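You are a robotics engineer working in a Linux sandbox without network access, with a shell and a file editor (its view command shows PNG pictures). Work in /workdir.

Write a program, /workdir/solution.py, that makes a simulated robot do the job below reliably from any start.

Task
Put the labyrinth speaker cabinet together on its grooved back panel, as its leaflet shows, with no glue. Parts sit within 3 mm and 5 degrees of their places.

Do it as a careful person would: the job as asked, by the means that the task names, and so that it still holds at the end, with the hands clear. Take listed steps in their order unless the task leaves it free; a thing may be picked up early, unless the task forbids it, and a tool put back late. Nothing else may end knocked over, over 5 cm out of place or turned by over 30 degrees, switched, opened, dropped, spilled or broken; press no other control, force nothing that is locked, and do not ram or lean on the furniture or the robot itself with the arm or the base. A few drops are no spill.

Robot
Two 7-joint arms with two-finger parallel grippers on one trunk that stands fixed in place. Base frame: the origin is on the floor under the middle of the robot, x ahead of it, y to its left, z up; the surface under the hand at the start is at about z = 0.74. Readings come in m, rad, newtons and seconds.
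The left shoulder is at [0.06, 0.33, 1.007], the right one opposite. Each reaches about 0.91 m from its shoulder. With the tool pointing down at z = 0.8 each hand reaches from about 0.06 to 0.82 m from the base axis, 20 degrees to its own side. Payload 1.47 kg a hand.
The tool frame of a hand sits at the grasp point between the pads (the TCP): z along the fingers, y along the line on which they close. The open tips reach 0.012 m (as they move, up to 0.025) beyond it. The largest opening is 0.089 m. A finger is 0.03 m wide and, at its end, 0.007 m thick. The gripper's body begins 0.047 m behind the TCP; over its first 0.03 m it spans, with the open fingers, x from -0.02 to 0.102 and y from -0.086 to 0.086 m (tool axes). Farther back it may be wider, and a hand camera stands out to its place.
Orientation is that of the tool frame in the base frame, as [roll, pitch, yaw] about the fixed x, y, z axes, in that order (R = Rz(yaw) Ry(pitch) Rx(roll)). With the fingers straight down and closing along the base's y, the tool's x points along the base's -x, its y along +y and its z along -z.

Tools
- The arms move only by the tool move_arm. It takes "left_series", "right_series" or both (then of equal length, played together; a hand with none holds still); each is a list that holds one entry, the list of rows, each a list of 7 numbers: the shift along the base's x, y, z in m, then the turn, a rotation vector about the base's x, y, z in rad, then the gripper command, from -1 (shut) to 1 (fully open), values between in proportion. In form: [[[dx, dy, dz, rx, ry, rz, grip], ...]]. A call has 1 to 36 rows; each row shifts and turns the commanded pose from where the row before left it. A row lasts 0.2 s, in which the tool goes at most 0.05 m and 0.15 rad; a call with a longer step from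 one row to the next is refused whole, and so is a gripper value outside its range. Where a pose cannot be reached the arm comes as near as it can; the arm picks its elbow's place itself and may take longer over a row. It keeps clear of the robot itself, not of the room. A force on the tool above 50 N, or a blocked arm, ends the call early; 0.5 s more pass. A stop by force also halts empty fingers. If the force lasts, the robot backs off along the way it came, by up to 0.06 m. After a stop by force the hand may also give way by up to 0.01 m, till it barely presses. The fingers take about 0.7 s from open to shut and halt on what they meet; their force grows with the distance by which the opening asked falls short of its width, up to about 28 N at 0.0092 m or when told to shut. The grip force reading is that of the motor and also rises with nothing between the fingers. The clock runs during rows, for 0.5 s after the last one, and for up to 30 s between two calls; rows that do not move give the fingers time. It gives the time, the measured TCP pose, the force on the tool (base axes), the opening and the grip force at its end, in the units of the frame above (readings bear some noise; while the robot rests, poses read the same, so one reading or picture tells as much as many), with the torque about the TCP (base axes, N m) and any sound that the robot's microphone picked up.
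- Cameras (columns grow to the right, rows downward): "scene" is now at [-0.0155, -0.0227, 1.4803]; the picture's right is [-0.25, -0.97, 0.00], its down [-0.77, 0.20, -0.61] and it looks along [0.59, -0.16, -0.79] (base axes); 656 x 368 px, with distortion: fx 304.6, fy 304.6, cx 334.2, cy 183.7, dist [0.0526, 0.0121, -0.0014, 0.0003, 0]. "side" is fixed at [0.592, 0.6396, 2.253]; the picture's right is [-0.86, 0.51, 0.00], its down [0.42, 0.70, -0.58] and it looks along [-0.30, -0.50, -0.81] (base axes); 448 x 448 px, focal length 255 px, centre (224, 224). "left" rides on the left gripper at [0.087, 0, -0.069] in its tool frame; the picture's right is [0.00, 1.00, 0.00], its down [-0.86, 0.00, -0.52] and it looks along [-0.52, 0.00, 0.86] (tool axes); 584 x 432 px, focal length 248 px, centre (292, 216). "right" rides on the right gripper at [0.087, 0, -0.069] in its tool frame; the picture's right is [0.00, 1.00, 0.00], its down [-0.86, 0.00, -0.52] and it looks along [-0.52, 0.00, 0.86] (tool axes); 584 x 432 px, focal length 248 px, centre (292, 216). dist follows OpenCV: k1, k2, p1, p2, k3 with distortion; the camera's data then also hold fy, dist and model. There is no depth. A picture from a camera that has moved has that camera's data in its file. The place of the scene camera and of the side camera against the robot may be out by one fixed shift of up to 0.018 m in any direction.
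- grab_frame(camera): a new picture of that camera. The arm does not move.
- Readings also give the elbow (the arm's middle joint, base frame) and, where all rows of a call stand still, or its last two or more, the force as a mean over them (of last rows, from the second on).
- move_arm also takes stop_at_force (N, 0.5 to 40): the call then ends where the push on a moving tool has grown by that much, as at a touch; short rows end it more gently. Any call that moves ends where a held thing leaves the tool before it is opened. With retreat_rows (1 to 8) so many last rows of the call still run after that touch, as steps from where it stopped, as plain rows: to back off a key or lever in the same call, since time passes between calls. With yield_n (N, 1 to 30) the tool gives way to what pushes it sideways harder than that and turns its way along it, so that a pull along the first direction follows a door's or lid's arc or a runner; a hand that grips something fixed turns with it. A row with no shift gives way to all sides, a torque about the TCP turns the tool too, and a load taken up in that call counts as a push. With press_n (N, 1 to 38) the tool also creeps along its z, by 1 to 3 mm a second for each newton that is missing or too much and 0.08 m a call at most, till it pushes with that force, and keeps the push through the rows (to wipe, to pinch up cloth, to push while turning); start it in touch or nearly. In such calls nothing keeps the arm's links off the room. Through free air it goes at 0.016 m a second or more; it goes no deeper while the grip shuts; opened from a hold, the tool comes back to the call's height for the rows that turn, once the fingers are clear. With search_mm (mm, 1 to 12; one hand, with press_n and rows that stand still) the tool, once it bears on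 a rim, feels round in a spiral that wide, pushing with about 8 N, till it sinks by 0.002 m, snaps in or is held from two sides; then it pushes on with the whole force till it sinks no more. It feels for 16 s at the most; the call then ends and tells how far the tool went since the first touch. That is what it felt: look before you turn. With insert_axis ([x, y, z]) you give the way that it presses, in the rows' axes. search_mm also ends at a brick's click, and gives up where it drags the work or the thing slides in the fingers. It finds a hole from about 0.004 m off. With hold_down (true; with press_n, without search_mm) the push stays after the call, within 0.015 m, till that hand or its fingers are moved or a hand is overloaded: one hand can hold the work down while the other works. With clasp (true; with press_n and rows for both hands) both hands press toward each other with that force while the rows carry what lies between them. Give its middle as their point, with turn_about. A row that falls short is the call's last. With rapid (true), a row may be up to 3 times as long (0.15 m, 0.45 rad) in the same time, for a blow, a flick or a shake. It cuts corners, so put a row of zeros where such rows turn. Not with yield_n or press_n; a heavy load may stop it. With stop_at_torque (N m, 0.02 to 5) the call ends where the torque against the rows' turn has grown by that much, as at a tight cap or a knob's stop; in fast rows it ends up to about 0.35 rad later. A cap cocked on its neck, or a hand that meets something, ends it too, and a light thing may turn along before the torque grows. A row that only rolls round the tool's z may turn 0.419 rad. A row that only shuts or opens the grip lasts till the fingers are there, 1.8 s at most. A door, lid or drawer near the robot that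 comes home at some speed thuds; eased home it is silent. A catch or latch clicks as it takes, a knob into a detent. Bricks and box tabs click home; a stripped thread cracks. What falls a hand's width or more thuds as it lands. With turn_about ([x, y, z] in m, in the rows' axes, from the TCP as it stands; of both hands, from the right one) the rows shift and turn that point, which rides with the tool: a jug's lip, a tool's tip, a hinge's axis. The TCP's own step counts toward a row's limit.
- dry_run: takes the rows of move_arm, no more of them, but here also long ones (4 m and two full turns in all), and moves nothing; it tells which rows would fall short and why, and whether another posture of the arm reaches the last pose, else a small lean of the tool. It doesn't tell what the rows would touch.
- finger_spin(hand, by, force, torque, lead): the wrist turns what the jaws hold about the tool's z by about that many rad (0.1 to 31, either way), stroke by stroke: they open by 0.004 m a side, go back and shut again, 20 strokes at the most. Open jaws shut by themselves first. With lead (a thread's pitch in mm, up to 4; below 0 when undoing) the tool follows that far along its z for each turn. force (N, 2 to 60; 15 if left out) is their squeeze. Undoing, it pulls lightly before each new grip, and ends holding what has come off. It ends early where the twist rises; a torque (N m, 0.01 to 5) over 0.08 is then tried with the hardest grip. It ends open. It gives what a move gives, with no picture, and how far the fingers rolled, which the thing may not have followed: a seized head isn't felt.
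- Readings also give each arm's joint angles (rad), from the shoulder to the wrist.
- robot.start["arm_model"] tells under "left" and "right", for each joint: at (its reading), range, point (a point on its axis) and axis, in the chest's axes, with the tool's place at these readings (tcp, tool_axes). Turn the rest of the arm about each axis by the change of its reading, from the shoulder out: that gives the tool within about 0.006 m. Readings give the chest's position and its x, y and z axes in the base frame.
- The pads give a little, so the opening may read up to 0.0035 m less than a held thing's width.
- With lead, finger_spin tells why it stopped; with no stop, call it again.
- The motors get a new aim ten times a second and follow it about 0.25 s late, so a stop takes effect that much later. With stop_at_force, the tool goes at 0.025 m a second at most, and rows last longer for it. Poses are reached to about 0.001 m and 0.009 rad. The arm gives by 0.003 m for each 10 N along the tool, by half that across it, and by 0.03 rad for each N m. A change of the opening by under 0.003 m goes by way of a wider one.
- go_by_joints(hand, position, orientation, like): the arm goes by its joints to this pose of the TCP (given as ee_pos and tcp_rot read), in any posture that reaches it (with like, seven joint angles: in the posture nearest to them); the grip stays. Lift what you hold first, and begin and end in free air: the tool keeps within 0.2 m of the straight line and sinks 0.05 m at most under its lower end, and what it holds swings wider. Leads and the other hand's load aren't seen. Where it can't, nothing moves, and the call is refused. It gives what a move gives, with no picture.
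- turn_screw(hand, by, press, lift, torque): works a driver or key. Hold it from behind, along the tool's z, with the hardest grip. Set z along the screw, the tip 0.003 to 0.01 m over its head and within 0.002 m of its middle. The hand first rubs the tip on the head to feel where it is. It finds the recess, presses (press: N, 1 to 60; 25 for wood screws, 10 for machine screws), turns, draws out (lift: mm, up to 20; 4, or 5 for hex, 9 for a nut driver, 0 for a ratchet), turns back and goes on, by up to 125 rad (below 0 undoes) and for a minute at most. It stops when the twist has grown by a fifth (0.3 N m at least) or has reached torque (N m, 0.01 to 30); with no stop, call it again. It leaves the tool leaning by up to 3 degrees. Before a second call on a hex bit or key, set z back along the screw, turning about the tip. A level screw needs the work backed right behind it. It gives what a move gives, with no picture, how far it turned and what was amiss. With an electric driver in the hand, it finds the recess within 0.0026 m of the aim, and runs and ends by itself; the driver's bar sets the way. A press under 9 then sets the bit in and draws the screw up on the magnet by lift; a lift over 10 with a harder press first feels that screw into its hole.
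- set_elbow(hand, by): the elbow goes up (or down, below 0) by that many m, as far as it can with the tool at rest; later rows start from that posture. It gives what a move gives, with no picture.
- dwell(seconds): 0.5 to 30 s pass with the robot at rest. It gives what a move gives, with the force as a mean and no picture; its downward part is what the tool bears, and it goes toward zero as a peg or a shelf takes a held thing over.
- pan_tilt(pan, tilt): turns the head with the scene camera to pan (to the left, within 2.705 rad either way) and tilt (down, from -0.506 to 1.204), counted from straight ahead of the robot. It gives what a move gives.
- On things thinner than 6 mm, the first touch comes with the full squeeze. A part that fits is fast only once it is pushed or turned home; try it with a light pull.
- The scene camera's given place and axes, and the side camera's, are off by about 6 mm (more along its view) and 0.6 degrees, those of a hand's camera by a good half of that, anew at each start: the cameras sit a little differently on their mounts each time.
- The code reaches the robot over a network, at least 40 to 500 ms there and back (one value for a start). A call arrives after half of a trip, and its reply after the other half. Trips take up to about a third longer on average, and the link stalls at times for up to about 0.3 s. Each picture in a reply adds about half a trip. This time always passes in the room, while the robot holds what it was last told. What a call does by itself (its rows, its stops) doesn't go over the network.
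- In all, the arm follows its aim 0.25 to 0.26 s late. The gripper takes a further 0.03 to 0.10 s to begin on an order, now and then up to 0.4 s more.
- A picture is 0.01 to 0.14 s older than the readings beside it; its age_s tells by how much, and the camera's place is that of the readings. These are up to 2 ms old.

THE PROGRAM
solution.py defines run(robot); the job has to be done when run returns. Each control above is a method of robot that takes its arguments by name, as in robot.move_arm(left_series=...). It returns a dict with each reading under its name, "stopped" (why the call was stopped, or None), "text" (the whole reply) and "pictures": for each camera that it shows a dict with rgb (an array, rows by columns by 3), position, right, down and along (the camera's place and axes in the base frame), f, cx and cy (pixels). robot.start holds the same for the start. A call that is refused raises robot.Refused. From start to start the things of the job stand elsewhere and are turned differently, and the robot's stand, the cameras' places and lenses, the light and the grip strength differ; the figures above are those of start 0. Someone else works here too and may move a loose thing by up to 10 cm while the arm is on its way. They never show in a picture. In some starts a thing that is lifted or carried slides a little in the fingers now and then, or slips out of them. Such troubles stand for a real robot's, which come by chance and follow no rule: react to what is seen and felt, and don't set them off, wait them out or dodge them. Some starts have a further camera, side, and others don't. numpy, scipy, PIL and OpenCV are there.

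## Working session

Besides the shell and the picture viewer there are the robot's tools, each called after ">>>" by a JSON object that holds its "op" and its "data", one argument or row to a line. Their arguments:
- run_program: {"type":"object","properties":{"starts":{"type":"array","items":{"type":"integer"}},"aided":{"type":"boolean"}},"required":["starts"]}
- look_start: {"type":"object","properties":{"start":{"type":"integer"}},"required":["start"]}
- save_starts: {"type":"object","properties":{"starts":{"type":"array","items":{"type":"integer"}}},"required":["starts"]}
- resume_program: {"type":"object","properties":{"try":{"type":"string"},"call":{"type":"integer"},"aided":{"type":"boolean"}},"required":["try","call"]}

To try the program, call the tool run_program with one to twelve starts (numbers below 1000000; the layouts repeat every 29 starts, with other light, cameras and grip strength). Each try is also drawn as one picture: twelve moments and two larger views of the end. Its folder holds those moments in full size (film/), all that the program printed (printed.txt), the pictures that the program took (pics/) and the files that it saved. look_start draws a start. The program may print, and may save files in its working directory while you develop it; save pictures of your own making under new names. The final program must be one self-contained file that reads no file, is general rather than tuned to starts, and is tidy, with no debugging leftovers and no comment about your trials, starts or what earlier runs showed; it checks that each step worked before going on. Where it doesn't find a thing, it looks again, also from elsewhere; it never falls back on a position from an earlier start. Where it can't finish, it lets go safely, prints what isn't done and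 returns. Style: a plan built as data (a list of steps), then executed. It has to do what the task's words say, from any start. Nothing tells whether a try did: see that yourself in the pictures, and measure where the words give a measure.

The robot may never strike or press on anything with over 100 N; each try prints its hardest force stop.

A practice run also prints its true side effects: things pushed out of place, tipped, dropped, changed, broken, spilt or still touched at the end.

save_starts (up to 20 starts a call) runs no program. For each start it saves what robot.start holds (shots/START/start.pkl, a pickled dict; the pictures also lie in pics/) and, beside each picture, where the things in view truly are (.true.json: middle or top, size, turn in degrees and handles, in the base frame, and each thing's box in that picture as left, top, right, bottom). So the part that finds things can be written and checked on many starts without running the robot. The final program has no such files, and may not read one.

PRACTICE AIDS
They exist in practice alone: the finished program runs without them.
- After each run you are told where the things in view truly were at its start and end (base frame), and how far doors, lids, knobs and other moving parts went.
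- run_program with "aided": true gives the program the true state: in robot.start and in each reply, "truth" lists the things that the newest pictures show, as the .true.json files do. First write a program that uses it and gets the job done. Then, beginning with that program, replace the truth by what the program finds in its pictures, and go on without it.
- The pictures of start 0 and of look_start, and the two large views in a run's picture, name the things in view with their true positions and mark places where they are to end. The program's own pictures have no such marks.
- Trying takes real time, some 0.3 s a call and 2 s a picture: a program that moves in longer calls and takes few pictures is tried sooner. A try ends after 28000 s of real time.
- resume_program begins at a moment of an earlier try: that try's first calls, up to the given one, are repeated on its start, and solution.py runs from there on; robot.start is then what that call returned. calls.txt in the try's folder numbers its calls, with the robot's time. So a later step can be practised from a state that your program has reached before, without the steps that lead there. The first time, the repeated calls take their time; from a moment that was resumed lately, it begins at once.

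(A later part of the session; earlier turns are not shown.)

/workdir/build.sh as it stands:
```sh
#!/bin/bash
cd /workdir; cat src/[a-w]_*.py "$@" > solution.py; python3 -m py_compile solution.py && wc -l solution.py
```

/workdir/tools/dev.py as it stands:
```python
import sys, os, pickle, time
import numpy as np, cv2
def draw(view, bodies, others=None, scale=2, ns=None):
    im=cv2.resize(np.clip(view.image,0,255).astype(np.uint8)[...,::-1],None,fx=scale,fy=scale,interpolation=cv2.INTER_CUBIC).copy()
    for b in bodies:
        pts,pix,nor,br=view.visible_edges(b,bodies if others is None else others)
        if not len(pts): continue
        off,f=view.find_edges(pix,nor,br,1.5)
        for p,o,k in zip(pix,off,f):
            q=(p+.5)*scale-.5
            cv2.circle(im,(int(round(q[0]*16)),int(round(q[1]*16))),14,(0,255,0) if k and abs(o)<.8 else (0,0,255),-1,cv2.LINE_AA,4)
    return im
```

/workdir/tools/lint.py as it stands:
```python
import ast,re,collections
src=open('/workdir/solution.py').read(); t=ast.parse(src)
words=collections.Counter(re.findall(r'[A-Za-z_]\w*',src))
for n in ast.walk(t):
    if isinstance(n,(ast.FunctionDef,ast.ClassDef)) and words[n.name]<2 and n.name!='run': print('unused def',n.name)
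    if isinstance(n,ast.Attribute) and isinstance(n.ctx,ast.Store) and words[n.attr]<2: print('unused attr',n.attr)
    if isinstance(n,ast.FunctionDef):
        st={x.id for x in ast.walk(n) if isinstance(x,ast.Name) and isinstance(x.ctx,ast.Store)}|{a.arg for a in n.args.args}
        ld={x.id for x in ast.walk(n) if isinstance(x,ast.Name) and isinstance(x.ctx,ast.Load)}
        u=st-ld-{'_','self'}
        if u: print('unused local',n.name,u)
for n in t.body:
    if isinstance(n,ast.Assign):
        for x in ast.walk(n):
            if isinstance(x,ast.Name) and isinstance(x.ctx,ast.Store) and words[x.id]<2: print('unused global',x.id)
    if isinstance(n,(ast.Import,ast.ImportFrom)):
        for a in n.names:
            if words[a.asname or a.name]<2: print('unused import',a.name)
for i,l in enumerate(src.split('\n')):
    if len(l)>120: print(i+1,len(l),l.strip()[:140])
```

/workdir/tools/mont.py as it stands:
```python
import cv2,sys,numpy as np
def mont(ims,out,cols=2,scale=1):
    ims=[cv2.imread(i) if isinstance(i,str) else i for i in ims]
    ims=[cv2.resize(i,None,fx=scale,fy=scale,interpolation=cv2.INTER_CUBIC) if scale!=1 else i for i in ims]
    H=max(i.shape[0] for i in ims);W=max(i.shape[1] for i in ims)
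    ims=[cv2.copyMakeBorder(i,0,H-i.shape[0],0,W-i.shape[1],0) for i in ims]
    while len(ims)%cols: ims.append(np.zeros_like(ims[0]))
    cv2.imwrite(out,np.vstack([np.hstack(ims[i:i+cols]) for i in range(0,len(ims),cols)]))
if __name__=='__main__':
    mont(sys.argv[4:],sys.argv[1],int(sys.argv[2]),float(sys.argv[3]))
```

```bash
cd /workdir && cat src/h_steps.py
```

```text
# ---------------------------------------------------------------- putting parts in their places

MOST_SETBACKS = 12


class Fitting:
    """A way to put a part in its seat. Poses here are those of the part, relative to the seat."""
    play, obstructions = SEATED, ()

    def __init__(self, bench, part, step):
        self.bench, self.part, self.step = bench, part, step
        self.place = step.seat
        self.arm = None

    def seat(self):
        return self.bench.panel.T @ self.place

    def tool(self, T):
        return self.seat() @ T @ inverse(self.part.T)

    def offset(self):
        return inverse(self.seat()) @ self.part.where()

    def carry_out(self):
        self.prepare()
        entry = self.fetch()
        self.arm = self.part.carrier
        try:
            self.put(entry)
            self.arm.let_go()
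        except Astray:
            if self.arm.load or np.linalg.norm(self.offset()[:2, 3]) > 0.015:
                raise
        self.bench.release(self.arm)
        self.part.carrier, self.part.T, self.part.play = self.bench.panel, self.place.copy(), self.play
        for dowel in self.bench.riders(self.part):
            dowel.pass_to(self.bench.panel)
        self.check()
        if not self.step.holds(self.bench, self.part):
            raise Trouble('does not sit in its place', self.part)

    def prepare(self):
        self.bench.make_room([b for b in self.bench.bodies if b is not self.part and not b.carrier
                              and (b.sightings or b.shape in self.obstructions)])

    def refusal(self):
        return Trouble(f'does not take the {self.part.shape.name}', self.bench.panel)

    def fetch(self):
        return self.bench.deliver(self.part, [[self.seat() @ T for T in entry] for entry in self.entries()])

    def look(self):
        view = self.bench.picture(self.arm)
        self.bench.check_hold(self.part, [view])
        self.bench.refit(self.bench.panel, [view])
        return view

    def come_over(self, T):
        """Brings the part over the pose T, and looks."""
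        self.bench.travel(self.arm, self.bench.above_all(self.arm, self.tool(T)))
        self.look()
        self.arm.move(self.bench.above_all(self.arm, self.tool(T)), still=0)

    def check(self):
        """Measures how the part sits, from above and from the side, once the fingers are off it."""
        arm, bench = self.arm, self.bench
        aside = arm.aim[:3, 1] * np.copysign(0.1, arm.aim[:3, 1] @ (arm.shoulder - arm.aim[:3, 3]))
        views = [bench.picture(arm), bench.look(arm, shifted(arm.aim, aside))]
        bench.refit(bench.panel, views)
        bench.check_seat(self.part, views)
        bench.refit(self.part, views)


class Righting(Fitting):
    """A board that leans in its groove is squeezed upright by the fingers."""

    def fetch(self):
        bench, self.part.T = self.bench, self.place.copy()
        arm, grasp, symmetry = Planner(bench, self.part, [[self.seat()]]).choose_pick()
        grasp = replace(grasp, T=symmetry @ grasp.T, opening=grasp.opening + 8 * MM)
        arm.grip = grasp.opening
        bench.travel(arm, arm.within_reach(backed(self.seat() @ grasp.T, 0.075)))
        bench.refit(bench.panel, [bench.picture(arm)])
        bench.close_on(arm, self.part, grasp)

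    def put(self, entry):
        self.arm.send([], still=5, press_n=4, **PRESS_DOWN)


class Dropping(Fitting):
    """A damper is lowered between two dividers."""
    play = SEATED * (1, 4, 2, 2, 2, 8)

    def entries(self):
        return [[np.eye(4)]]

    def put(self, entry):
        self.come_over(np.eye(4))
        for aside in (0, 0, 1, -1, 2, -2):
            self.arm.feel(self.tool(pose((0, 0, 0.06))), 5)
            self.look()
            self.arm.settle(self.tool(pose((aside * MM, 0, 0.057))), 0.4 * MM)
            self.arm.feel(self.tool(pose((aside * MM, 0, -0.003))), 4)
            if self.offset()[2, 3] < 2 * MM:
                return
            self.arm.feel(raised(self.arm.aim, 0.06 - self.offset()[2, 3]), 8)
        raise self.refusal()


class Tilting(Fitting):
    """A part comes down tilted, so that one edge of it finds its way in first, and is then pressed
    through a row of stations into its seat, which lies depth deeper. Heights count from the rim."""
    sides, before = (1, -1), ()
    asides = ((0, 0), (0, 0), (-1.5, 0), (1.5, 0), (0, 1), (0, -1))
    precision, enough = 0.35 * MM, 3 * MM

    def entries(self):
        return [[self.tilted(side, self.stations[0], 0), np.eye(4)] for side in self.sides]

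    def descend(self, T):
        """Sinks the part to just over the pose, and finds out whether it has slid in the fingers."""
        self.arm.feel(self.tool(raised(T, 3 * MM)), 3)
        self.look()

    def touch_down(self, T):
        """Sinks the part till it touches. If that is above the rim, it hangs lower in the fingers than it seemed to."""
        self.arm.feel(self.tool(T), 1.5)
        self.part.T = inverse(self.arm.T) @ raised(self.part.where(), min(self.sunk(), 0))

    def press(self, poses, force=4, still=3):
        """Leads the part through the poses, all at its present height, while pushing it down."""
        tools = [self.tool(T) for T in poses]
        path = [T for a, b in zip([self.arm.aim] + tools, tools) for T in self.arm.line(a, b, 0.005) + [b] * 2]
        self.arm.send(path, still, press_n=force, **PRESS_DOWN)

    def sunk(self):
        return self.depth - self.heights().min()

    def work_in(self, target):
        self.press([target(station, -self.sunk()) for station in self.stations[1:]])
        return self.sunk() > 3 * MM

    def put(self, entry):
        arm, side = self.arm, self.sides[entry]
        route = self.before + self.stations[:1]
        self.come_over(self.tilted(side, route[0], 6 * MM))
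        arm.move(self.tool(self.tilted(side, route[0], 0.016)), still=0)
        for attempt, aside in enumerate(self.asides):
            def target(station, height):
                return shifted(self.tilted(side, station, height), np.r_[aside, 0] * (side, 1, 1) * MM)

            self.descend(target(route[0], 2 * MM))
            for station in route:
                if arm.settle(self.tool(target(station, 2 * MM)), self.precision, 1.3 * self.part.shape.half.max()):
                    raise Trouble(f'is not clear for the {self.part.shape.name}', self.bench.panel)
            self.touch_down(target(self.stations[0], -5 * MM))
            if self.work_in(target):
                self.press([], 9, 10)
                if self.heights().max() < self.enough + attempt * 0.6 * MM:
                    return
            arm.feel(raised(arm.aim, max(self.sunk(), 0) + 6 * MM), 12)
        raise self.refusal()


class Slotting(Tilting):
    """A board slides till its lowest edge meets the side of its groove, and is then set upright.
    Stations: along, across (mm), roll, pitch (degrees)."""
    depth, precision, enough = GROOVE_DEPTH, 0.6 * MM, 1.8 * MM

    def tilted(self, side, station, height):
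        along, across, roll, pitch = station
        corner = self.part.shape.half * (1, side, -1)
        return (pose((along * MM, side * across * MM, self.depth + height))
                @ turned_about(corner, (0, pitch * DEG, 0)) @ turned_about(corner, (-side * roll * DEG, 0, 0)))

    def heights(self):
        return apply(self.offset(), self.part.shape.corners[::2])[:, 2] + self.part.shape.half[2]


class DividerSlotting(Slotting):
    stations = ((-2, -1.5, 12, 0), (-2, 1, 12, 0), (-2, 0.3, 0, 0), (1, 0, 0, 0), (0, 0, 0, 0))


class ShortWallSlotting(Slotting):
    stations = ((0, -2, 12, 0), (0, 1, 12, 0), (0, 0, 0, 0))
    obstructions = (BAFFLE,)


class LongWallSlotting(ShortWallSlotting):
    """It leans outwards, and first squares the ends of the boards that already stand."""
    sides = (1,)
    before = ((-1.5, 5, 12, 1),)
    stations = ((-1.5, -1.5, 12, 1), (1, -1.5, 12, 1), (0.3, 0.7, 12, 0), (0, 0, 0, 0))

    def look(self):
        if self.bench.find_holes(self.part, [super().look()]):
            raise Trouble('is upside down', self.part)


class Pegging(Tilting):
    """A dowel leans along the wall, and weaves from side to side as it slides to the rim of its hole.
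    Each miss leaves its tip trailing a little more. Stations: along, across (mm), pitch (degrees)."""
    depth, enough = 16 * MM, 12 * MM
    asides = ((0, 0), (1, 0), (2.5, 0))
    stations = ((-2, 0, 16), (-0.5, 1.2, 16), (0, -1.2, 16), (0.7, 1.2, 16), (0.7, -1.2, 16), (0.7, 0, 16),
                (0.3, 0, 0), (0, 0, 0))

    def tilted(self, side, station, height):
        along, across, pitch = station
        corner = DOWEL.half * (side, 0, -1)
        return (pose((side * along * MM, across * MM, self.depth + height))
                @ turned_about(corner, (0, side * pitch * DEG, 0)))

    def refusal(self):
        return Astray('has turned in the fingers', self.part)

    def entries(self):
        return [[self.tilted(side, self.stations[k], 0) for k in (0, -1)] for side in self.sides]

    def heights(self):
        T = self.offset()
        return np.array([T[2, 3] - DOWEL.depth_below(T) + DOWEL.half[2]])

    def look(self):
        bench, view = self.bench, self.bench.picture(self.arm)
        bench.refit(bench.panel, [view])
        mouth = Body(MOUTH, pose(np.r_[self.step.seat[:2, 3], 31.5 * MM]), bench.panel)
        fit(mouth, [view], [b for b in bench.bodies if b.shape is not LONG_WALL], MOUTH_PLAY, (4, 3, 2, 1.5))
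        self.place = pose(np.r_[mouth.T[:2, 3], self.step.seat[2, 3]])

    def descend(self, T):
        self.arm.feel(self.tool(raised(T, 0.012)), 3)
        self.look()
        if self.arm.feel(self.tool(T), 1.5):
            self.part.T = self.part.T @ pose((0, 0, self.depth - self.heights()[0] - 0.5 * MM))
            self.arm.feel(raised(self.arm.aim, 2 * MM), 8)

    def check(self):
        """Pushes the dowel home with the shut fingertips, and takes its height from where they stop."""
        arm = self.arm
        arm.set_grip(0)
        top = pose(apply(self.seat(), (0, 0, DOWEL.half[2])) + UP * finger_reach(0), axes=tool_axes(heading_of(arm.T)))
        arm.move(raised(top, 0.018))
        if arm.feel(raised(top, -6 * MM), 3):
            arm.send([], still=5, press_n=8)
        excess = arm.T[2, 3] - top[2, 3]
        arm.move(raised(arm.aim, 0.03))
        if excess < -2.5 * MM:
            raise Astray('is not in its hole', self.part)
        self.part.T = raised(self.part.T, excess)


class Capping(Tilting):
    """The baffle comes down with its free end raised, catches the two dowels by the hand, and is
    laid flat. Stations: along (mm), pitch (degrees)."""
    play, depth, sides = FREE, 14 * MM, (1,)
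    stations = ((2, 10), (0, 0))
    # For each end, its stations and the height (mm) under which its dowels have entered.
    ends = ((((1.5, 10), (-0.8, 10)), 11), (((0, 5), (0, 2)), 9))
    shakes = ((0, 0), (0.7, -0.2), (-0.7, 0.2), (0, 0.5), (0, -0.5), (1, 0.3), (-1, -0.3))

    def tilted(self, side, station, height):
        along, pitch = station
        return pose((along * MM, 0, self.depth + height)) @ turned_about((0.088, 0, -0.006), (0, pitch * DEG, 0))

    def heights(self):
        return apply(self.offset(), [(0.088, 0, -0.006), (-0.085, 0, -0.006)])[:, 2] + 0.006

    def work_in(self, target):
        """Shakes one end after the other, across (mm) and round (degrees), till it sinks."""
        for end, (stations, entered) in enumerate(self.ends):
            for across, yaw in self.shakes:
                shake = pose((0, across * MM, 0)) @ turned_about((0.085, 0, 0), UP * yaw * DEG)
                self.press([shake @ target(station, -self.sunk()) for station in stations])
                if self.heights()[end] < entered * MM:
                    break
            else:
                return False
        return super().work_in(target)

    def prepare(self):
        """Inspects the cabinet while it is open, as the baffle will hide it."""
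        middle = self.seat()[:3, 3]
        self.bench.audit(self.bench.look_around(middle), middle, self.bench.riders(self.bench.panel))
        if set(undone(self.bench)) - {self.step}:
            raise Trouble('the cabinet is not as it was left')

    def look(self):
        self.bench.check_hold(self.part, [self.bench.picture(self.arm)])

    def check(self):
        views = self.bench.look_around(self.seat()[:3, 3])
        self.bench.refit(self.bench.panel, views)
        self.bench.refit(self.part, views, 0.7)


@dataclass(eq=False)
class Step:
    name: str
    shape: Shape
    seat: np.ndarray
    fitting: type

    def holds(self, bench, part):
        """Whether the part sits in this step's seat."""
        shift, turn = gap(self.seat, part.T)
        rise = (apply(part.T, self.shape.corners) - apply(self.seat, self.shape.corners))[:, 2].max()
        return (part.shape is self.shape and part.carrier is bench.panel and rise < 3.5 * MM
                and np.linalg.norm(shift) < 2.5 * MM and np.linalg.norm(turn) < 4 * DEG)

    def leans(self, bench, part):
        """Whether the part stands in this step's groove, and only leans."""
        foot = -UP * self.shape.half[2]
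        return (self.shape in BOARDS and part.carrier is bench.panel and abs(part.T[2, 1]) > 4 * DEG
                and np.linalg.norm(apply(part.T, foot) - apply(self.seat, foot)) < 2.5 * MM)

    def done(self, bench):
        return any(self.holds(bench, part) for part in bench.bodies)

    def claim(self, bench):
        """Counts a part as fitted that has been found again right in this step's seat."""
        handling = HANDLING[self.shape]
        for part, turn in product(bench.bodies, handling.symmetries[:handling.fitting_turns]):
            T = inverse(bench.panel.T) @ part.where() @ turn
            if part.sightings and self.holds(bench, Body(part.shape, T, bench.panel)):
                part.T, part.carrier, part.play, part.sightings = T, bench.panel, self.fitting.play, ()


def seat(x, y, z, yaw=0):
    return pose(np.array([x, y, z]) * MM, yaw * DEG)


PLAN = [
    Step('first divider', DIVIDER, seat(-38, -18.8, 31.5, 90), DividerSlotting),
    Step('second divider', DIVIDER, seat(12, 18.8, 31.5, -90), DividerSlotting),
    Step('third divider', DIVIDER, seat(62, -18.8, 31.5, 90), DividerSlotting),
    Step('first damper', DAMPER, seat(-13, 0, 30.5), Dropping),
    Step('second damper', DAMPER, seat(37, 0, 30.5), Dropping),
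    Step('first short wall', SHORT_WALL, seat(-109, 0, 31.5, 90), ShortWallSlotting),
    Step('second short wall', SHORT_WALL, seat(109, 0, 31.5, -90), ShortWallSlotting),
    Step('first long wall', LONG_WALL, seat(0, -69, 31.5, 180), LongWallSlotting),
    Step('second long wall', LONG_WALL, seat(0, 69, 31.5), LongWallSlotting),
    Step('first dowel', DOWEL, seat(-85, -69, 60.5), Pegging),
    Step('second dowel', DOWEL, seat(85, -69, 60.5), Pegging),
    Step('third dowel', DOWEL, seat(85, 69, 60.5), Pegging),
    Step('fourth dowel', DOWEL, seat(-85, 69, 60.5), Pegging),
    Step('baffle', BAFFLE, seat(0, 0, 67.5), Capping),
]


def carry_out(bench, step):
    """Takes the part that is most in the way, or else the nearest one, to the step's seat."""
    for held in [arm.load for arm in bench.arms if arm.load and arm.load.shape is not step.shape]:
        bench.put_aside(held)
    loose = [b for b in bench.bodies if b.shape is step.shape and not any(s.holds(bench, b) for s in PLAN)]
    part = min(loose, key=lambda b: (not isinstance(b.carrier, Arm), not step.leans(bench, b),
                                     b.carrier is not bench.panel, not b.sightings, b.where()[0, 3]))
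    (Righting if step.leans(bench, part) else step.fitting)(bench, part, step).carry_out()


def undone(bench):
    return [step for step in PLAN if not step.done(bench)]


def assemble(bench):
    """Works through the plan. After a setback it finds out how things stand, and goes on from there."""
    setback, setbacks = None, dict.fromkeys(PLAN, 0)
    while setback or undone(bench):
        step = (undone(bench) or PLAN[-1:])[0]
        try:
            if setback or bench.missing:
                bench.recover(setback)
                setback = None
                for open_step in undone(bench):
                    open_step.claim(bench)
            else:
                carry_out(bench, step)
        except Trouble as trouble:
            print(f'{step.name}: {trouble}')
            setback = trouble
            setbacks[step] += 1
            if setbacks[step] > MOST_SETBACKS:
                raise


def run(robot):
    bench = Bench(robot)
    try:
        bench.find_kit()
        assemble(bench)
    except Exception as trouble:
        print(f'Cannot go on: {trouble}')
    bench.clear_hands()
    names = ', '.join(step.name for step in undone(bench))
    print(f'Not done: {names}' if names else 'The cabinet is assembled.')
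```

```bash
cd /workdir && ./build.sh && python tools/lint.py | tail -8 && cp solution.py exp/clean_0920.py && rm -rf exp/src_0920 && cp -r src exp/src_0920 && grep -n "truth\|open(\|pickle\|os\." solution.py | head
```

```text
2289 solution.py
unused local edges {'eye'}
unused local put {'entry'}
unused local put {'entry'}
unused local tilted {'side'}
```

>>> {"op": "run_program", "data": {
  "starts": [320,321,322,323,324,325,326,327]
}}

```text
start 320: the program ran to its end; ended at 817 s after 528 calls; force stops 0; side effects: none; picture: runs/048_start320/film.png
truly, at the start (base frame, m): grooved back panel middle [0.478, -0.1, 0.747], turned -133.0 degrees; long wall middle [0.725, 0.256, 0.778], turned -90.0 degrees; long wall middle [0.685, 0.256, 0.778], turned -90.0 degrees; short wall middle [0.645, 0.256, 0.778], turned -90.0 degrees; short wall middle [0.605, 0.256, 0.778], turned -90.0 degrees; walnut divider middle [0.565, 0.256, 0.778], turned -90.0 degrees; walnut divider middle [0.525, 0.256, 0.778], turned -90.0 degrees; walnut divider middle [0.485, 0.256, 0.778], turned -90.0 degrees; foam damper middle [0.715, 0.071, 0.763], turned 117.0 degrees; foam damper middle [0.549, 0.101, 0.763], turned -136.0 degrees; short dowel middle [0.762, -0.23, 0.764], turned -97.0 degrees; short dowel middle [0.757, -0.266, 0.764], turned -97.0 degrees; short dowel middle [0.753, -0.302, 0.764], turned -97.0 degrees; short dowel middle [0.748, -0.337, 0.764], turned -97.0 degrees; bamboo baffle middle [0.565, -0.376, 0.774], turned -122.0 degrees; blue terminal pack middle [0.48, -0.705, 0.75], turned -3.0 degrees
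truly, at the end (base frame, m): grooved back panel middle [0.48, -0.099, 0.747], turned -133.0 degrees; long wall middle [0.531, -0.146, 0.779], turned -133.0 degrees; long wall middle [0.429, -0.052, 0.779], turned 47.0 degrees; short wall middle [0.406, -0.179, 0.779], turned 137.0 degrees; short wall middle [0.554, -0.018, 0.779], turned 137.0 degrees; walnut divider middle [0.425, -0.132, 0.779], turned 137.0 degrees; walnut divider middle [0.486, -0.12, 0.779], turned 137.0 degrees; walnut divider middle [0.493, -0.058, 0.779], turned 137.0 degrees; foam damper middle [0.455, -0.126, 0.778], turned -133.0 degrees; foam damper middle [0.488, -0.089, 0.778], turned -133.0 degrees; bamboo baffle middle [0.481, -0.098, 0.815], turned -132.0 degrees; black banana plug middle [0.53, 0.605, 0.746], turned -90.0 degrees; blue banana plug middle [0.53, 0.565, 0.746], turned -90.0 degrees; black banana plug middle [0.53, 0.645, 0.746], turned -90.0 degrees; blue banana plug middle [0.53, 0.525, 0.746], turned -90.0 degrees; blue terminal pack middle [0.48, -0.705, 0.75], turned -3.0 degrees
The cabinet is assembled.

start 321: the program ran to its end; ended at 888 s after 567 calls; force stops 0; side effects: none; picture: runs/048_start321/film.png
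truly, at the start (base frame, m): grooved back panel middle [0.586, -0.079, 0.747], turned -89.0 degrees; long wall middle [0.68, 0.2, 0.778], turned -69.0 degrees; long wall middle [0.643, 0.186, 0.778], turned -69.0 degrees; short wall middle [0.606, 0.172, 0.778], turned -69.0 degrees; short wall middle [0.568, 0.157, 0.778], turned -69.0 degrees; walnut divider middle [0.531, 0.143, 0.778], turned -69.0 degrees; walnut divider middle [0.494, 0.129, 0.778], turned -69.0 degrees; walnut divider middle [0.456, 0.114, 0.778], turned -69.0 degrees; foam damper middle [0.452, -0.058, 0.763], turned 62.0 degrees; foam damper middle [0.751, -0.064, 0.763], turned -151.0 degrees; short dowel middle [0.748, -0.245, 0.764], turned -105.0 degrees; short dowel middle [0.739, -0.28, 0.764], turned -105.0 degrees; short dowel middle [0.73, -0.315, 0.764], turned -105.0 degrees; bamboo baffle middle [0.532, -0.382, 0.774], turned -62.0 degrees; panel rack middle [0.568, 0.157, 0.75], turned -69.0 degrees; panel rest middle [0.53, -0.377, 0.754], turned -62.0 degrees
truly, at the end (base frame, m): grooved back panel middle [0.587, -0.075, 0.747], turned -89.0 degrees; long wall middle [0.656, -0.074, 0.779], turned -89.0 degrees; long wall middle [0.518, -0.076, 0.779], turned -89.0 degrees; short wall middle [0.589, -0.184, 0.779], turned 1.0 degrees; short wall middle [0.586, 0.034, 0.779], turned 1.0 degrees; walnut divider middle [0.569, -0.137, 0.779], turned -179.0 degrees; walnut divider middle [0.605, -0.087, 0.779], turned -179.0 degrees; walnut divider middle [0.568, -0.037, 0.779], turned 1.0 degrees; foam damper middle [0.587, -0.061, 0.778], turned -89.0 degrees; foam damper middle [0.587, -0.111, 0.778], turned 91.0 degrees; short dowel middle [0.655, 0.011, 0.808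], turned -60.0 degrees; bamboo baffle middle [0.587, -0.074, 0.815], turned -89.0 degrees; black banana plug middle [0.53, 0.605, 0.746], turned -90.0 degrees; blue banana plug middle [0.53, 0.565, 0.746], turned -90.0 degrees; black banana plug middle [0.53, 0.645, 0.746], turned -90.0 degrees; blue banana plug middle [0.53, 0.525, 0.746], turned -90.0 degrees
The cabinet is assembled.

start 322: the program ran to its end; ended at 1010 s after 557 calls; force stops 0; side effects: none; picture: runs/048_start322/film.png
truly, at the start (base frame, m): grooved back panel middle [0.4, -0.181, 0.747], turned 108.0 degrees; long wall middle [0.746, 0.135, 0.778], turned -84.0 degrees; long wall middle [0.707, 0.131, 0.778], turned -84.0 degrees; short wall middle [0.667, 0.128, 0.778], turned -84.0 degrees; short wall middle [0.627, 0.124, 0.778], turned -84.0 degrees; walnut divider middle [0.587, 0.12, 0.778], turned -84.0 degrees; walnut divider middle [0.547, 0.116, 0.778], turned -84.0 degrees; walnut divider middle [0.508, 0.112, 0.778], turned -84.0 degrees; foam damper middle [0.628, -0.032, 0.763], turned -28.0 degrees; foam damper middle [0.737, -0.17, 0.763], turned 101.0 degrees; short dowel middle [0.59, -0.162, 0.764], turned -65.0 degrees; short dowel middle [0.605, -0.195, 0.764], turned -65.0 degrees; short dowel middle [0.62, -0.227, 0.764], turned -65.0 degrees; short dowel middle [0.636, -0.26, 0.764], turned -65.0 degrees; bamboo baffle middle [0.508, -0.461, 0.774], turned -114.0 degrees; panel rack middle [0.627, 0.124, 0.75], turned -84.0 degrees
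truly, at the end (base frame, m): grooved back panel middle [0.402, -0.187, 0.747], turned 108.0 degrees; long wall middle [0.337, -0.208, 0.779], turned 108.0 degrees; long wall middle [0.468, -0.166, 0.779], turned -72.0 degrees; short wall middle [0.369, -0.083, 0.779], turned -162.0 degrees; short wall middle [0.436, -0.291, 0.779], turned -162.0 degrees; walnut divider middle [0.401, -0.122, 0.779], turned -162.0 degrees; walnut divider middle [0.381, -0.182, 0.779], turned -162.0 degrees; walnut divider middle [0.431, -0.218, 0.779], turned -162.0 degrees; foam damper middle [0.406, -0.201, 0.778], turned -72.0 degrees; foam damper middle [0.39, -0.153, 0.778], turned 107.0 degrees; bamboo baffle middle [0.402, -0.187, 0.815], turned 107.0 degrees; black banana plug middle [0.53, 0.545, 0.746], turned -90.0 degrees; black banana plug middle [0.53, 0.505, 0.746], turned -90.0 degrees; panel rest middle [0.51, -0.456, 0.754], turned -114.0 degrees; blue banana plug middle [0.53, 0.465, 0.746], turned -90.0 degrees; blue banana plug middle [0.53, 0.425, 0.746], turned -90.0 degrees
The cabinet is assembled.

start 323: the program ran to its end; ended at 848 s after 519 calls; force stops 0; side effects: none; picture: runs/048_start323/film.png
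truly, at the start (base frame, m): grooved back panel middle [0.443, -0.161, 0.747], turned 111.0 degrees; long wall middle [0.64, 0.205, 0.778], turned -86.0 degrees; long wall middle [0.6, 0.203, 0.778], turned -86.0 degrees; short wall middle [0.56, 0.2, 0.778], turned -86.0 degrees; short wall middle [0.52, 0.198, 0.778], turned -86.0 degrees; walnut divider middle [0.48, 0.195, 0.778], turned -86.0 degrees; walnut divider middle [0.44, 0.193, 0.778], turned -86.0 degrees; walnut divider middle [0.4, 0.19, 0.778], turned -86.0 degrees; foam damper middle [0.47, 0.053, 0.763], turned 18.0 degrees; foam damper middle [0.712, -0.163, 0.763], turned 8.0 degrees; short dowel middle [0.717, -0.299, 0.764], turned -83.0 degrees; short dowel middle [0.722, -0.335, 0.764], turned -83.0 degrees; short dowel middle [0.726, -0.371, 0.764], turned -83.0 degrees; short dowel middle [0.73, -0.407, 0.764], turned -83.0 degrees; bamboo baffle middle [0.53, -0.427, 0.774], turned -66.0 degrees; panel rack middle [0.52, 0.198, 0.75], turned -86.0 degrees
truly, at the end (base frame, m): grooved back panel middle [0.445, -0.165, 0.747], turned 111.0 degrees; long wall middle [0.38, -0.189, 0.779], turned -69.0 degrees; long wall middle [0.509, -0.14, 0.779], turned 111.0 degrees; short wall middle [0.406, -0.063, 0.779], turned 21.0 degrees; short wall middle [0.484, -0.266, 0.779], turned -159.0 degrees; walnut divider middle [0.44, -0.1, 0.779], turned -159.0 degrees; walnut divider middle [0.423, -0.16, 0.779], turned -159.0 degrees; walnut divider middle [0.475, -0.194, 0.779], turned -159.0 degrees; foam damper middle [0.45, -0.177, 0.778], turned -70.0 degrees; foam damper middle [0.432, -0.13, 0.778], turned 111.0 degrees; bamboo baffle middle [0.445, -0.164, 0.815], turned 111.0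 degrees; black banana plug middle [0.53, 0.595, 0.746], turned -90.0 degrees; black banana plug middle [0.53, 0.555, 0.746], turned -90.0 degrees; blue banana plug middle [0.53, 0.515, 0.746], turned -90.0 degrees; blue banana plug middle [0.53, 0.475, 0.746], turned -90.0 degrees; blue terminal pack middle [0.48, -0.755, 0.75], turned -3.0 degrees
The cabinet is assembled.

start 324: the program ran to its end; ended at 1004 s after 595 calls; force stops 0; side effects: none; picture: runs/048_start324/film.png
truly, at the start (base frame, m): grooved back panel middle [0.533, 0.024, 0.747], turned 66.0 degrees; long wall middle [0.755, 0.271, 0.778], turned -89.0 degrees; long wall middle [0.715, 0.271, 0.778], turned -89.0 degrees; short wall middle [0.675, 0.27, 0.778], turned -89.0 degrees; short wall middle [0.635, 0.269, 0.778], turned -89.0 degrees; walnut divider middle [0.595, 0.268, 0.778], turned -89.0 degrees; walnut divider middle [0.555, 0.267, 0.778], turned -89.0 degrees; walnut divider middle [0.515, 0.266, 0.778], turned -89.0 degrees; foam damper middle [0.789, 0.02, 0.763], turned -57.0 degrees; foam damper middle [0.705, -0.095, 0.763], turned -37.0 degrees; short dowel middle [0.714, -0.22, 0.764], turned -100.0 degrees; short dowel middle [0.708, -0.256, 0.764], turned -100.0 degrees; short dowel middle [0.702, -0.291, 0.764], turned -100.0 degrees; short dowel middle [0.696, -0.326, 0.764], turned -100.0 degrees; bamboo baffle middle [0.541, -0.27, 0.774], turned -93.0 degrees; yellow capacitor middle [0.41, -0.655, 0.75], turned -6.0 degrees
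truly, at the end (base frame, m): grooved back panel middle [0.535, 0.023, 0.747], turned 66.0 degrees; long wall middle [0.473, 0.051, 0.779], turned 66.0 degrees; long wall middle [0.599, -0.005, 0.779], turned 66.0 degrees; short wall middle [0.58, 0.123, 0.779], turned 156.0 degrees; short wall middle [0.491, -0.077, 0.779], turned 156.0 degrees; walnut divider middle [0.577, 0.072, 0.779], turned 156.0 degrees; walnut divider middle [0.524, 0.042, 0.779], turned 156.0 degrees; walnut divider middle [0.537, -0.019, 0.779], turned 156.0 degrees; foam damper middle [0.55, 0.057, 0.778], turned 66.0 degrees; foam damper middle [0.53, 0.012, 0.778], turned -114.0 degrees; short dowel middle [0.507, 0.129, 0.808], turned 76.0 degrees; short dowel middle [0.633, 0.073, 0.808], turned 60.0 degrees; bamboo baffle middle [0.535, 0.023, 0.815], turned 66.0 degrees; blue terminal pack middle [0.53, -0.655, 0.75], turned -3.0 degrees; blue banana plug middle [0.58, 0.615, 0.746], turned -90.0 degrees; blue banana plug middle [0.58, 0.575, 0.746], turned -90.0 degrees
first damper: the damper has left the fingers
second long wall: the long wall does not sit in its place
The cabinet is assembled.

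start 325: the program ran to its end; ended at 882 s after 522 calls; force stops 0; side effects: none; picture: runs/048_start325/film.png
truly, at the start (base frame, m): grooved back panel middle [0.465, -0.001, 0.747], turned 1.0 degrees; long wall middle [0.739, 0.19, 0.778], turned -103.0 degrees; long wall middle [0.7, 0.199, 0.778], turned -103.0 degrees; short wall middle [0.661, 0.208, 0.778], turned -103.0 degrees; short wall middle [0.622, 0.218, 0.778], turned -103.0 degrees; walnut divider middle [0.583, 0.227, 0.778], turned -103.0 degrees; walnut divider middle [0.545, 0.236, 0.778], turned -103.0 degrees; walnut divider middle [0.506, 0.246, 0.778], turned -103.0 degrees; foam damper middle [0.673, -0.088, 0.763], turned -125.0 degrees; foam damper middle [0.721, -0.18, 0.763], turned 10.0 degrees; bamboo baffle middle [0.517, -0.286, 0.774], turned -126.0 degrees; black banana plug middle [0.58, 0.645, 0.746], turned -90.0 degrees; black banana plug middle [0.58, 0.605, 0.746], turned -90.0 degrees; blue banana plug middle [0.58, 0.565, 0.746], turned -90.0 degrees; yellow capacitor middle [0.41, -0.705, 0.75], turned -6.0 degrees; blue banana plug middle [0.58, 0.525, 0.746], turned -90.0 degrees
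truly, at the end (base frame, m): grooved back panel middle [0.472, -0.001, 0.747], turned 1.0 degrees; long wall middle [0.471, 0.068, 0.779], turned -179.0 degrees; long wall middle [0.473, -0.071, 0.779], turned -179.0 degrees; short wall middle [0.581, 0.0, 0.779], turned 91.0 degrees; short wall middle [0.363, -0.003, 0.779], turned 91.0 degrees; walnut divider middle [0.534, -0.019, 0.779], turned 91.0 degrees; walnut divider middle [0.484, 0.017, 0.779], turned 91.0 degrees; walnut divider middle [0.434, -0.02, 0.779], turned 91.0 degrees; foam damper middle [0.459, -0.001, 0.778], turned -179.0 degrees; foam damper middle [0.51, -0.001, 0.778], turned 1.0 degrees; bamboo baffle middle [0.473, -0.002, 0.815], turned 1.0 degrees; black banana plug middle [0.58, 0.605, 0.746], turned -90.0 degrees; blue banana plug middle [0.58, 0.565, 0.746], turned -90.0 degrees; black banana plug middle [0.58, 0.645, 0.746], turned -90.0 degrees; blue terminal pack middle [0.53, -0.705, 0.75], turned -3.0 degrees; blue banana plug middle [0.58, 0.525, 0.746], turned -90.0 degrees
The cabinet is assembled.

start 326: the program ran to its end; ended at 1026 s after 580 calls; force stops 0; side effects: none; picture: runs/048_start326/film.png
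truly, at the start (base frame, m): grooved back panel middle [0.562, -0.012, 0.747], turned -92.0 degrees; long wall middle [0.655, 0.273, 0.778], turned -69.0 degrees; long wall middle [0.618, 0.259, 0.778], turned -69.0 degrees; short wall middle [0.58, 0.245, 0.778], turned -69.0 degrees; short wall middle [0.543, 0.231, 0.778], turned -69.0 degrees; walnut divider middle [0.505, 0.216, 0.778], turned -69.0 degrees; walnut divider middle [0.468, 0.202, 0.778], turned -69.0 degrees; walnut divider middle [0.431, 0.188, 0.778], turned -69.0 degrees; foam damper middle [0.395, 0.003, 0.763], turned 50.0 degrees; foam damper middle [0.704, -0.086, 0.763], turned -97.0 degrees; short dowel middle [0.72, -0.177, 0.764], turned -83.0 degrees; short dowel middle [0.724, -0.213, 0.764], turned -83.0 degrees; short dowel middle [0.728, -0.248, 0.764], turned -83.0 degrees; short dowel middle [0.733, -0.284, 0.764], turned -83.0 degrees; bamboo baffle middle [0.549, -0.374, 0.774], turned -65.0 degrees; blue terminal pack middle [0.48, -0.705, 0.75], turned -3.0 degrees
truly, at the end (base frame, m): grooved back panel middle [0.563, -0.013, 0.747], turned -93.0 degrees; long wall middle [0.632, -0.017, 0.779], turned 87.0 degrees; long wall middle [0.494, -0.01, 0.779], turned -93.0 degrees; short wall middle [0.558, -0.122, 0.779], turned -3.0 degrees; short wall middle [0.568, 0.095, 0.779], turned -3.0 degrees; walnut divider middle [0.542, -0.074, 0.779], turned -3.0 degrees; walnut divider middle [0.581, -0.026, 0.779], turned -3.0 degrees; walnut divider middle [0.546, 0.026, 0.779], turned -3.0 degrees; foam damper middle [0.564, 0.001, 0.778], turned -93.0 degrees; foam damper middle [0.562, -0.05, 0.778], turned -93.0 degrees; short dowel middle [0.498, 0.075, 0.808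], turned -79.0 degrees; short dowel middle [0.491, -0.095, 0.808], turned -79.0 degrees; short dowel middle [0.628, -0.101, 0.808], turned -108.0 degrees; short dowel middle [0.636, 0.068, 0.808], turned -63.0 degrees; bamboo baffle middle [0.563, -0.014, 0.815], turned -93.0 degrees; black banana plug middle [0.53, 0.605, 0.746], turned -90.0 degrees
The cabinet is assembled.

start 327: the program ran to its end; ended at 950 s after 570 calls; force stops 0; side effects: none; picture: runs/048_start327/film.png
truly, at the start (base frame, m): grooved back panel middle [0.547, 0.017, 0.747], turned 122.0 degrees; long wall middle [0.749, 0.252, 0.778], turned -93.0 degrees; long wall middle [0.709, 0.253, 0.778], turned -93.0 degrees; short wall middle [0.669, 0.255, 0.778], turned -93.0 degrees; short wall middle [0.629, 0.257, 0.778], turned -93.0 degrees; walnut divider middle [0.589, 0.259, 0.778], turned -93.0 degrees; walnut divider middle [0.549, 0.261, 0.778], turned -93.0 degrees; walnut divider middle [0.509, 0.263, 0.778], turned -93.0 degrees; foam damper middle [0.743, 0.101, 0.763], turned -87.0 degrees; foam damper middle [0.727, -0.029, 0.763], turned -27.0 degrees; short dowel middle [0.748, -0.107, 0.764], turned -84.0 degrees; short dowel middle [0.751, -0.143, 0.764], turned -84.0 degrees; short dowel middle [0.755, -0.179, 0.764], turned -84.0 degrees; short dowel middle [0.759, -0.215, 0.764], turned -84.0 degrees; bamboo baffle middle [0.595, -0.285, 0.774], turned -100.0 degrees; panel rest middle [0.596, -0.28, 0.754], turned -100.0 degrees
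truly, at the end (base frame, m): grooved back panel middle [0.547, 0.016, 0.747], turned 122.0 degrees; long wall middle [0.489, -0.021, 0.779], turned 122.0 degrees; long wall middle [0.607, 0.052, 0.779], turned 122.0 degrees; short wall middle [0.49, 0.108, 0.779], turned -148.0 degrees; short wall middle [0.605, -0.077, 0.779], turned 32.0 degrees; walnut divider middle [0.53, 0.078, 0.779], turned 32.0 degrees; walnut divider middle [0.526, 0.016, 0.779], turned -148.0 degrees; walnut divider middle [0.583, -0.007, 0.779], turned -148.0 degrees; foam damper middle [0.529, 0.046, 0.778], turned -58.0 degrees; foam damper middle [0.555, 0.005, 0.778], turned -58.0 degrees; short dowel middle [0.651, -0.02, 0.808], turned -179.0 degrees; short dowel middle [0.562, 0.124, 0.808], turned 3.0 degrees; bamboo baffle middle [0.547, 0.016, 0.815], turned 122.0 degrees; blue terminal pack middle [0.48, -0.605, 0.75], turned -3.0 degrees; green banana plug middle [0.53, 0.585, 0.746], turned -90.0 degrees; blue banana plug middle [0.53, 0.625, 0.746], turned -90.0 degrees
truly, parts that move: kit box inner wall turns from 90 (shut) to 0 (open) degrees: 0 at the start, 0 to 0 on the way, 0 at the end
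The cabinet is assembled.
```

```bash
cd /workdir && ls runs/048_start324 && cat runs/048_start324/printed.txt && ls tools && cat tools/off.py | head -50
```

```text
calls.txt
film
film.png
pics
printed.txt
solution.py
first damper: the damper has left the fingers
second long wall: the long wall does not sit in its place
The cabinet is assembled.
__pycache__
ba0.py
cap.sh
crop.py
dev.py
ed.py
ev.sh
geo.py
lg.sh
lint.py
lr.sh
mont.py
moved.py
off.py
peg.py
stat.py
sum.sh
summ.py
truth.py
vw.py
zoom.py
import sys, glob, pickle, time, types
sys.path.insert(0,'/workdir/tools')
src=''.join(open(f).read() for f in sorted(glob.glob('/workdir/src/[a-w]_*.py')))
open('/tmp/sol_off.py','w').write(src)
sys.path.insert(0,'/tmp')
from sol_off import *
import sol_off
from dev import draw
from mont import mont
np.set_printoptions(suppress=True, precision=2, linewidth=200)
def fake(name):
    a=Arm.__new__(Arm); a.name=name; a.side=1 if name=='left' else -1; a.shoulder=np.array([.06,.33*a.side,1.007]); a.mount=CAMERA_MOUNT.copy(); a.opening=a.grip=.089
    a.T=pose((.36,.56*a.side,1.05),axes=tool_axes(90*DEG*a.side)); return a
def load(path):
    arms=[fake('left'),fake('right')]; views=[]
    for e in pickle.load(open(path,'rb')):
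        for a in arms: a.T=e['T'][a.name]; a.opening=e['opening'][a.name]
        views.append(View(arms[e['arm']=='right'],e['picture'],arms))
    return arms,views
def show(name, T):
    print(name, T[:3, 3] * 1000, Rotation.from_matrix(T[:3, :3]).as_euler('xyz', degrees=True))
STARTS=[0,2,3,5,12,13,14,17,18,21,25,27]
```

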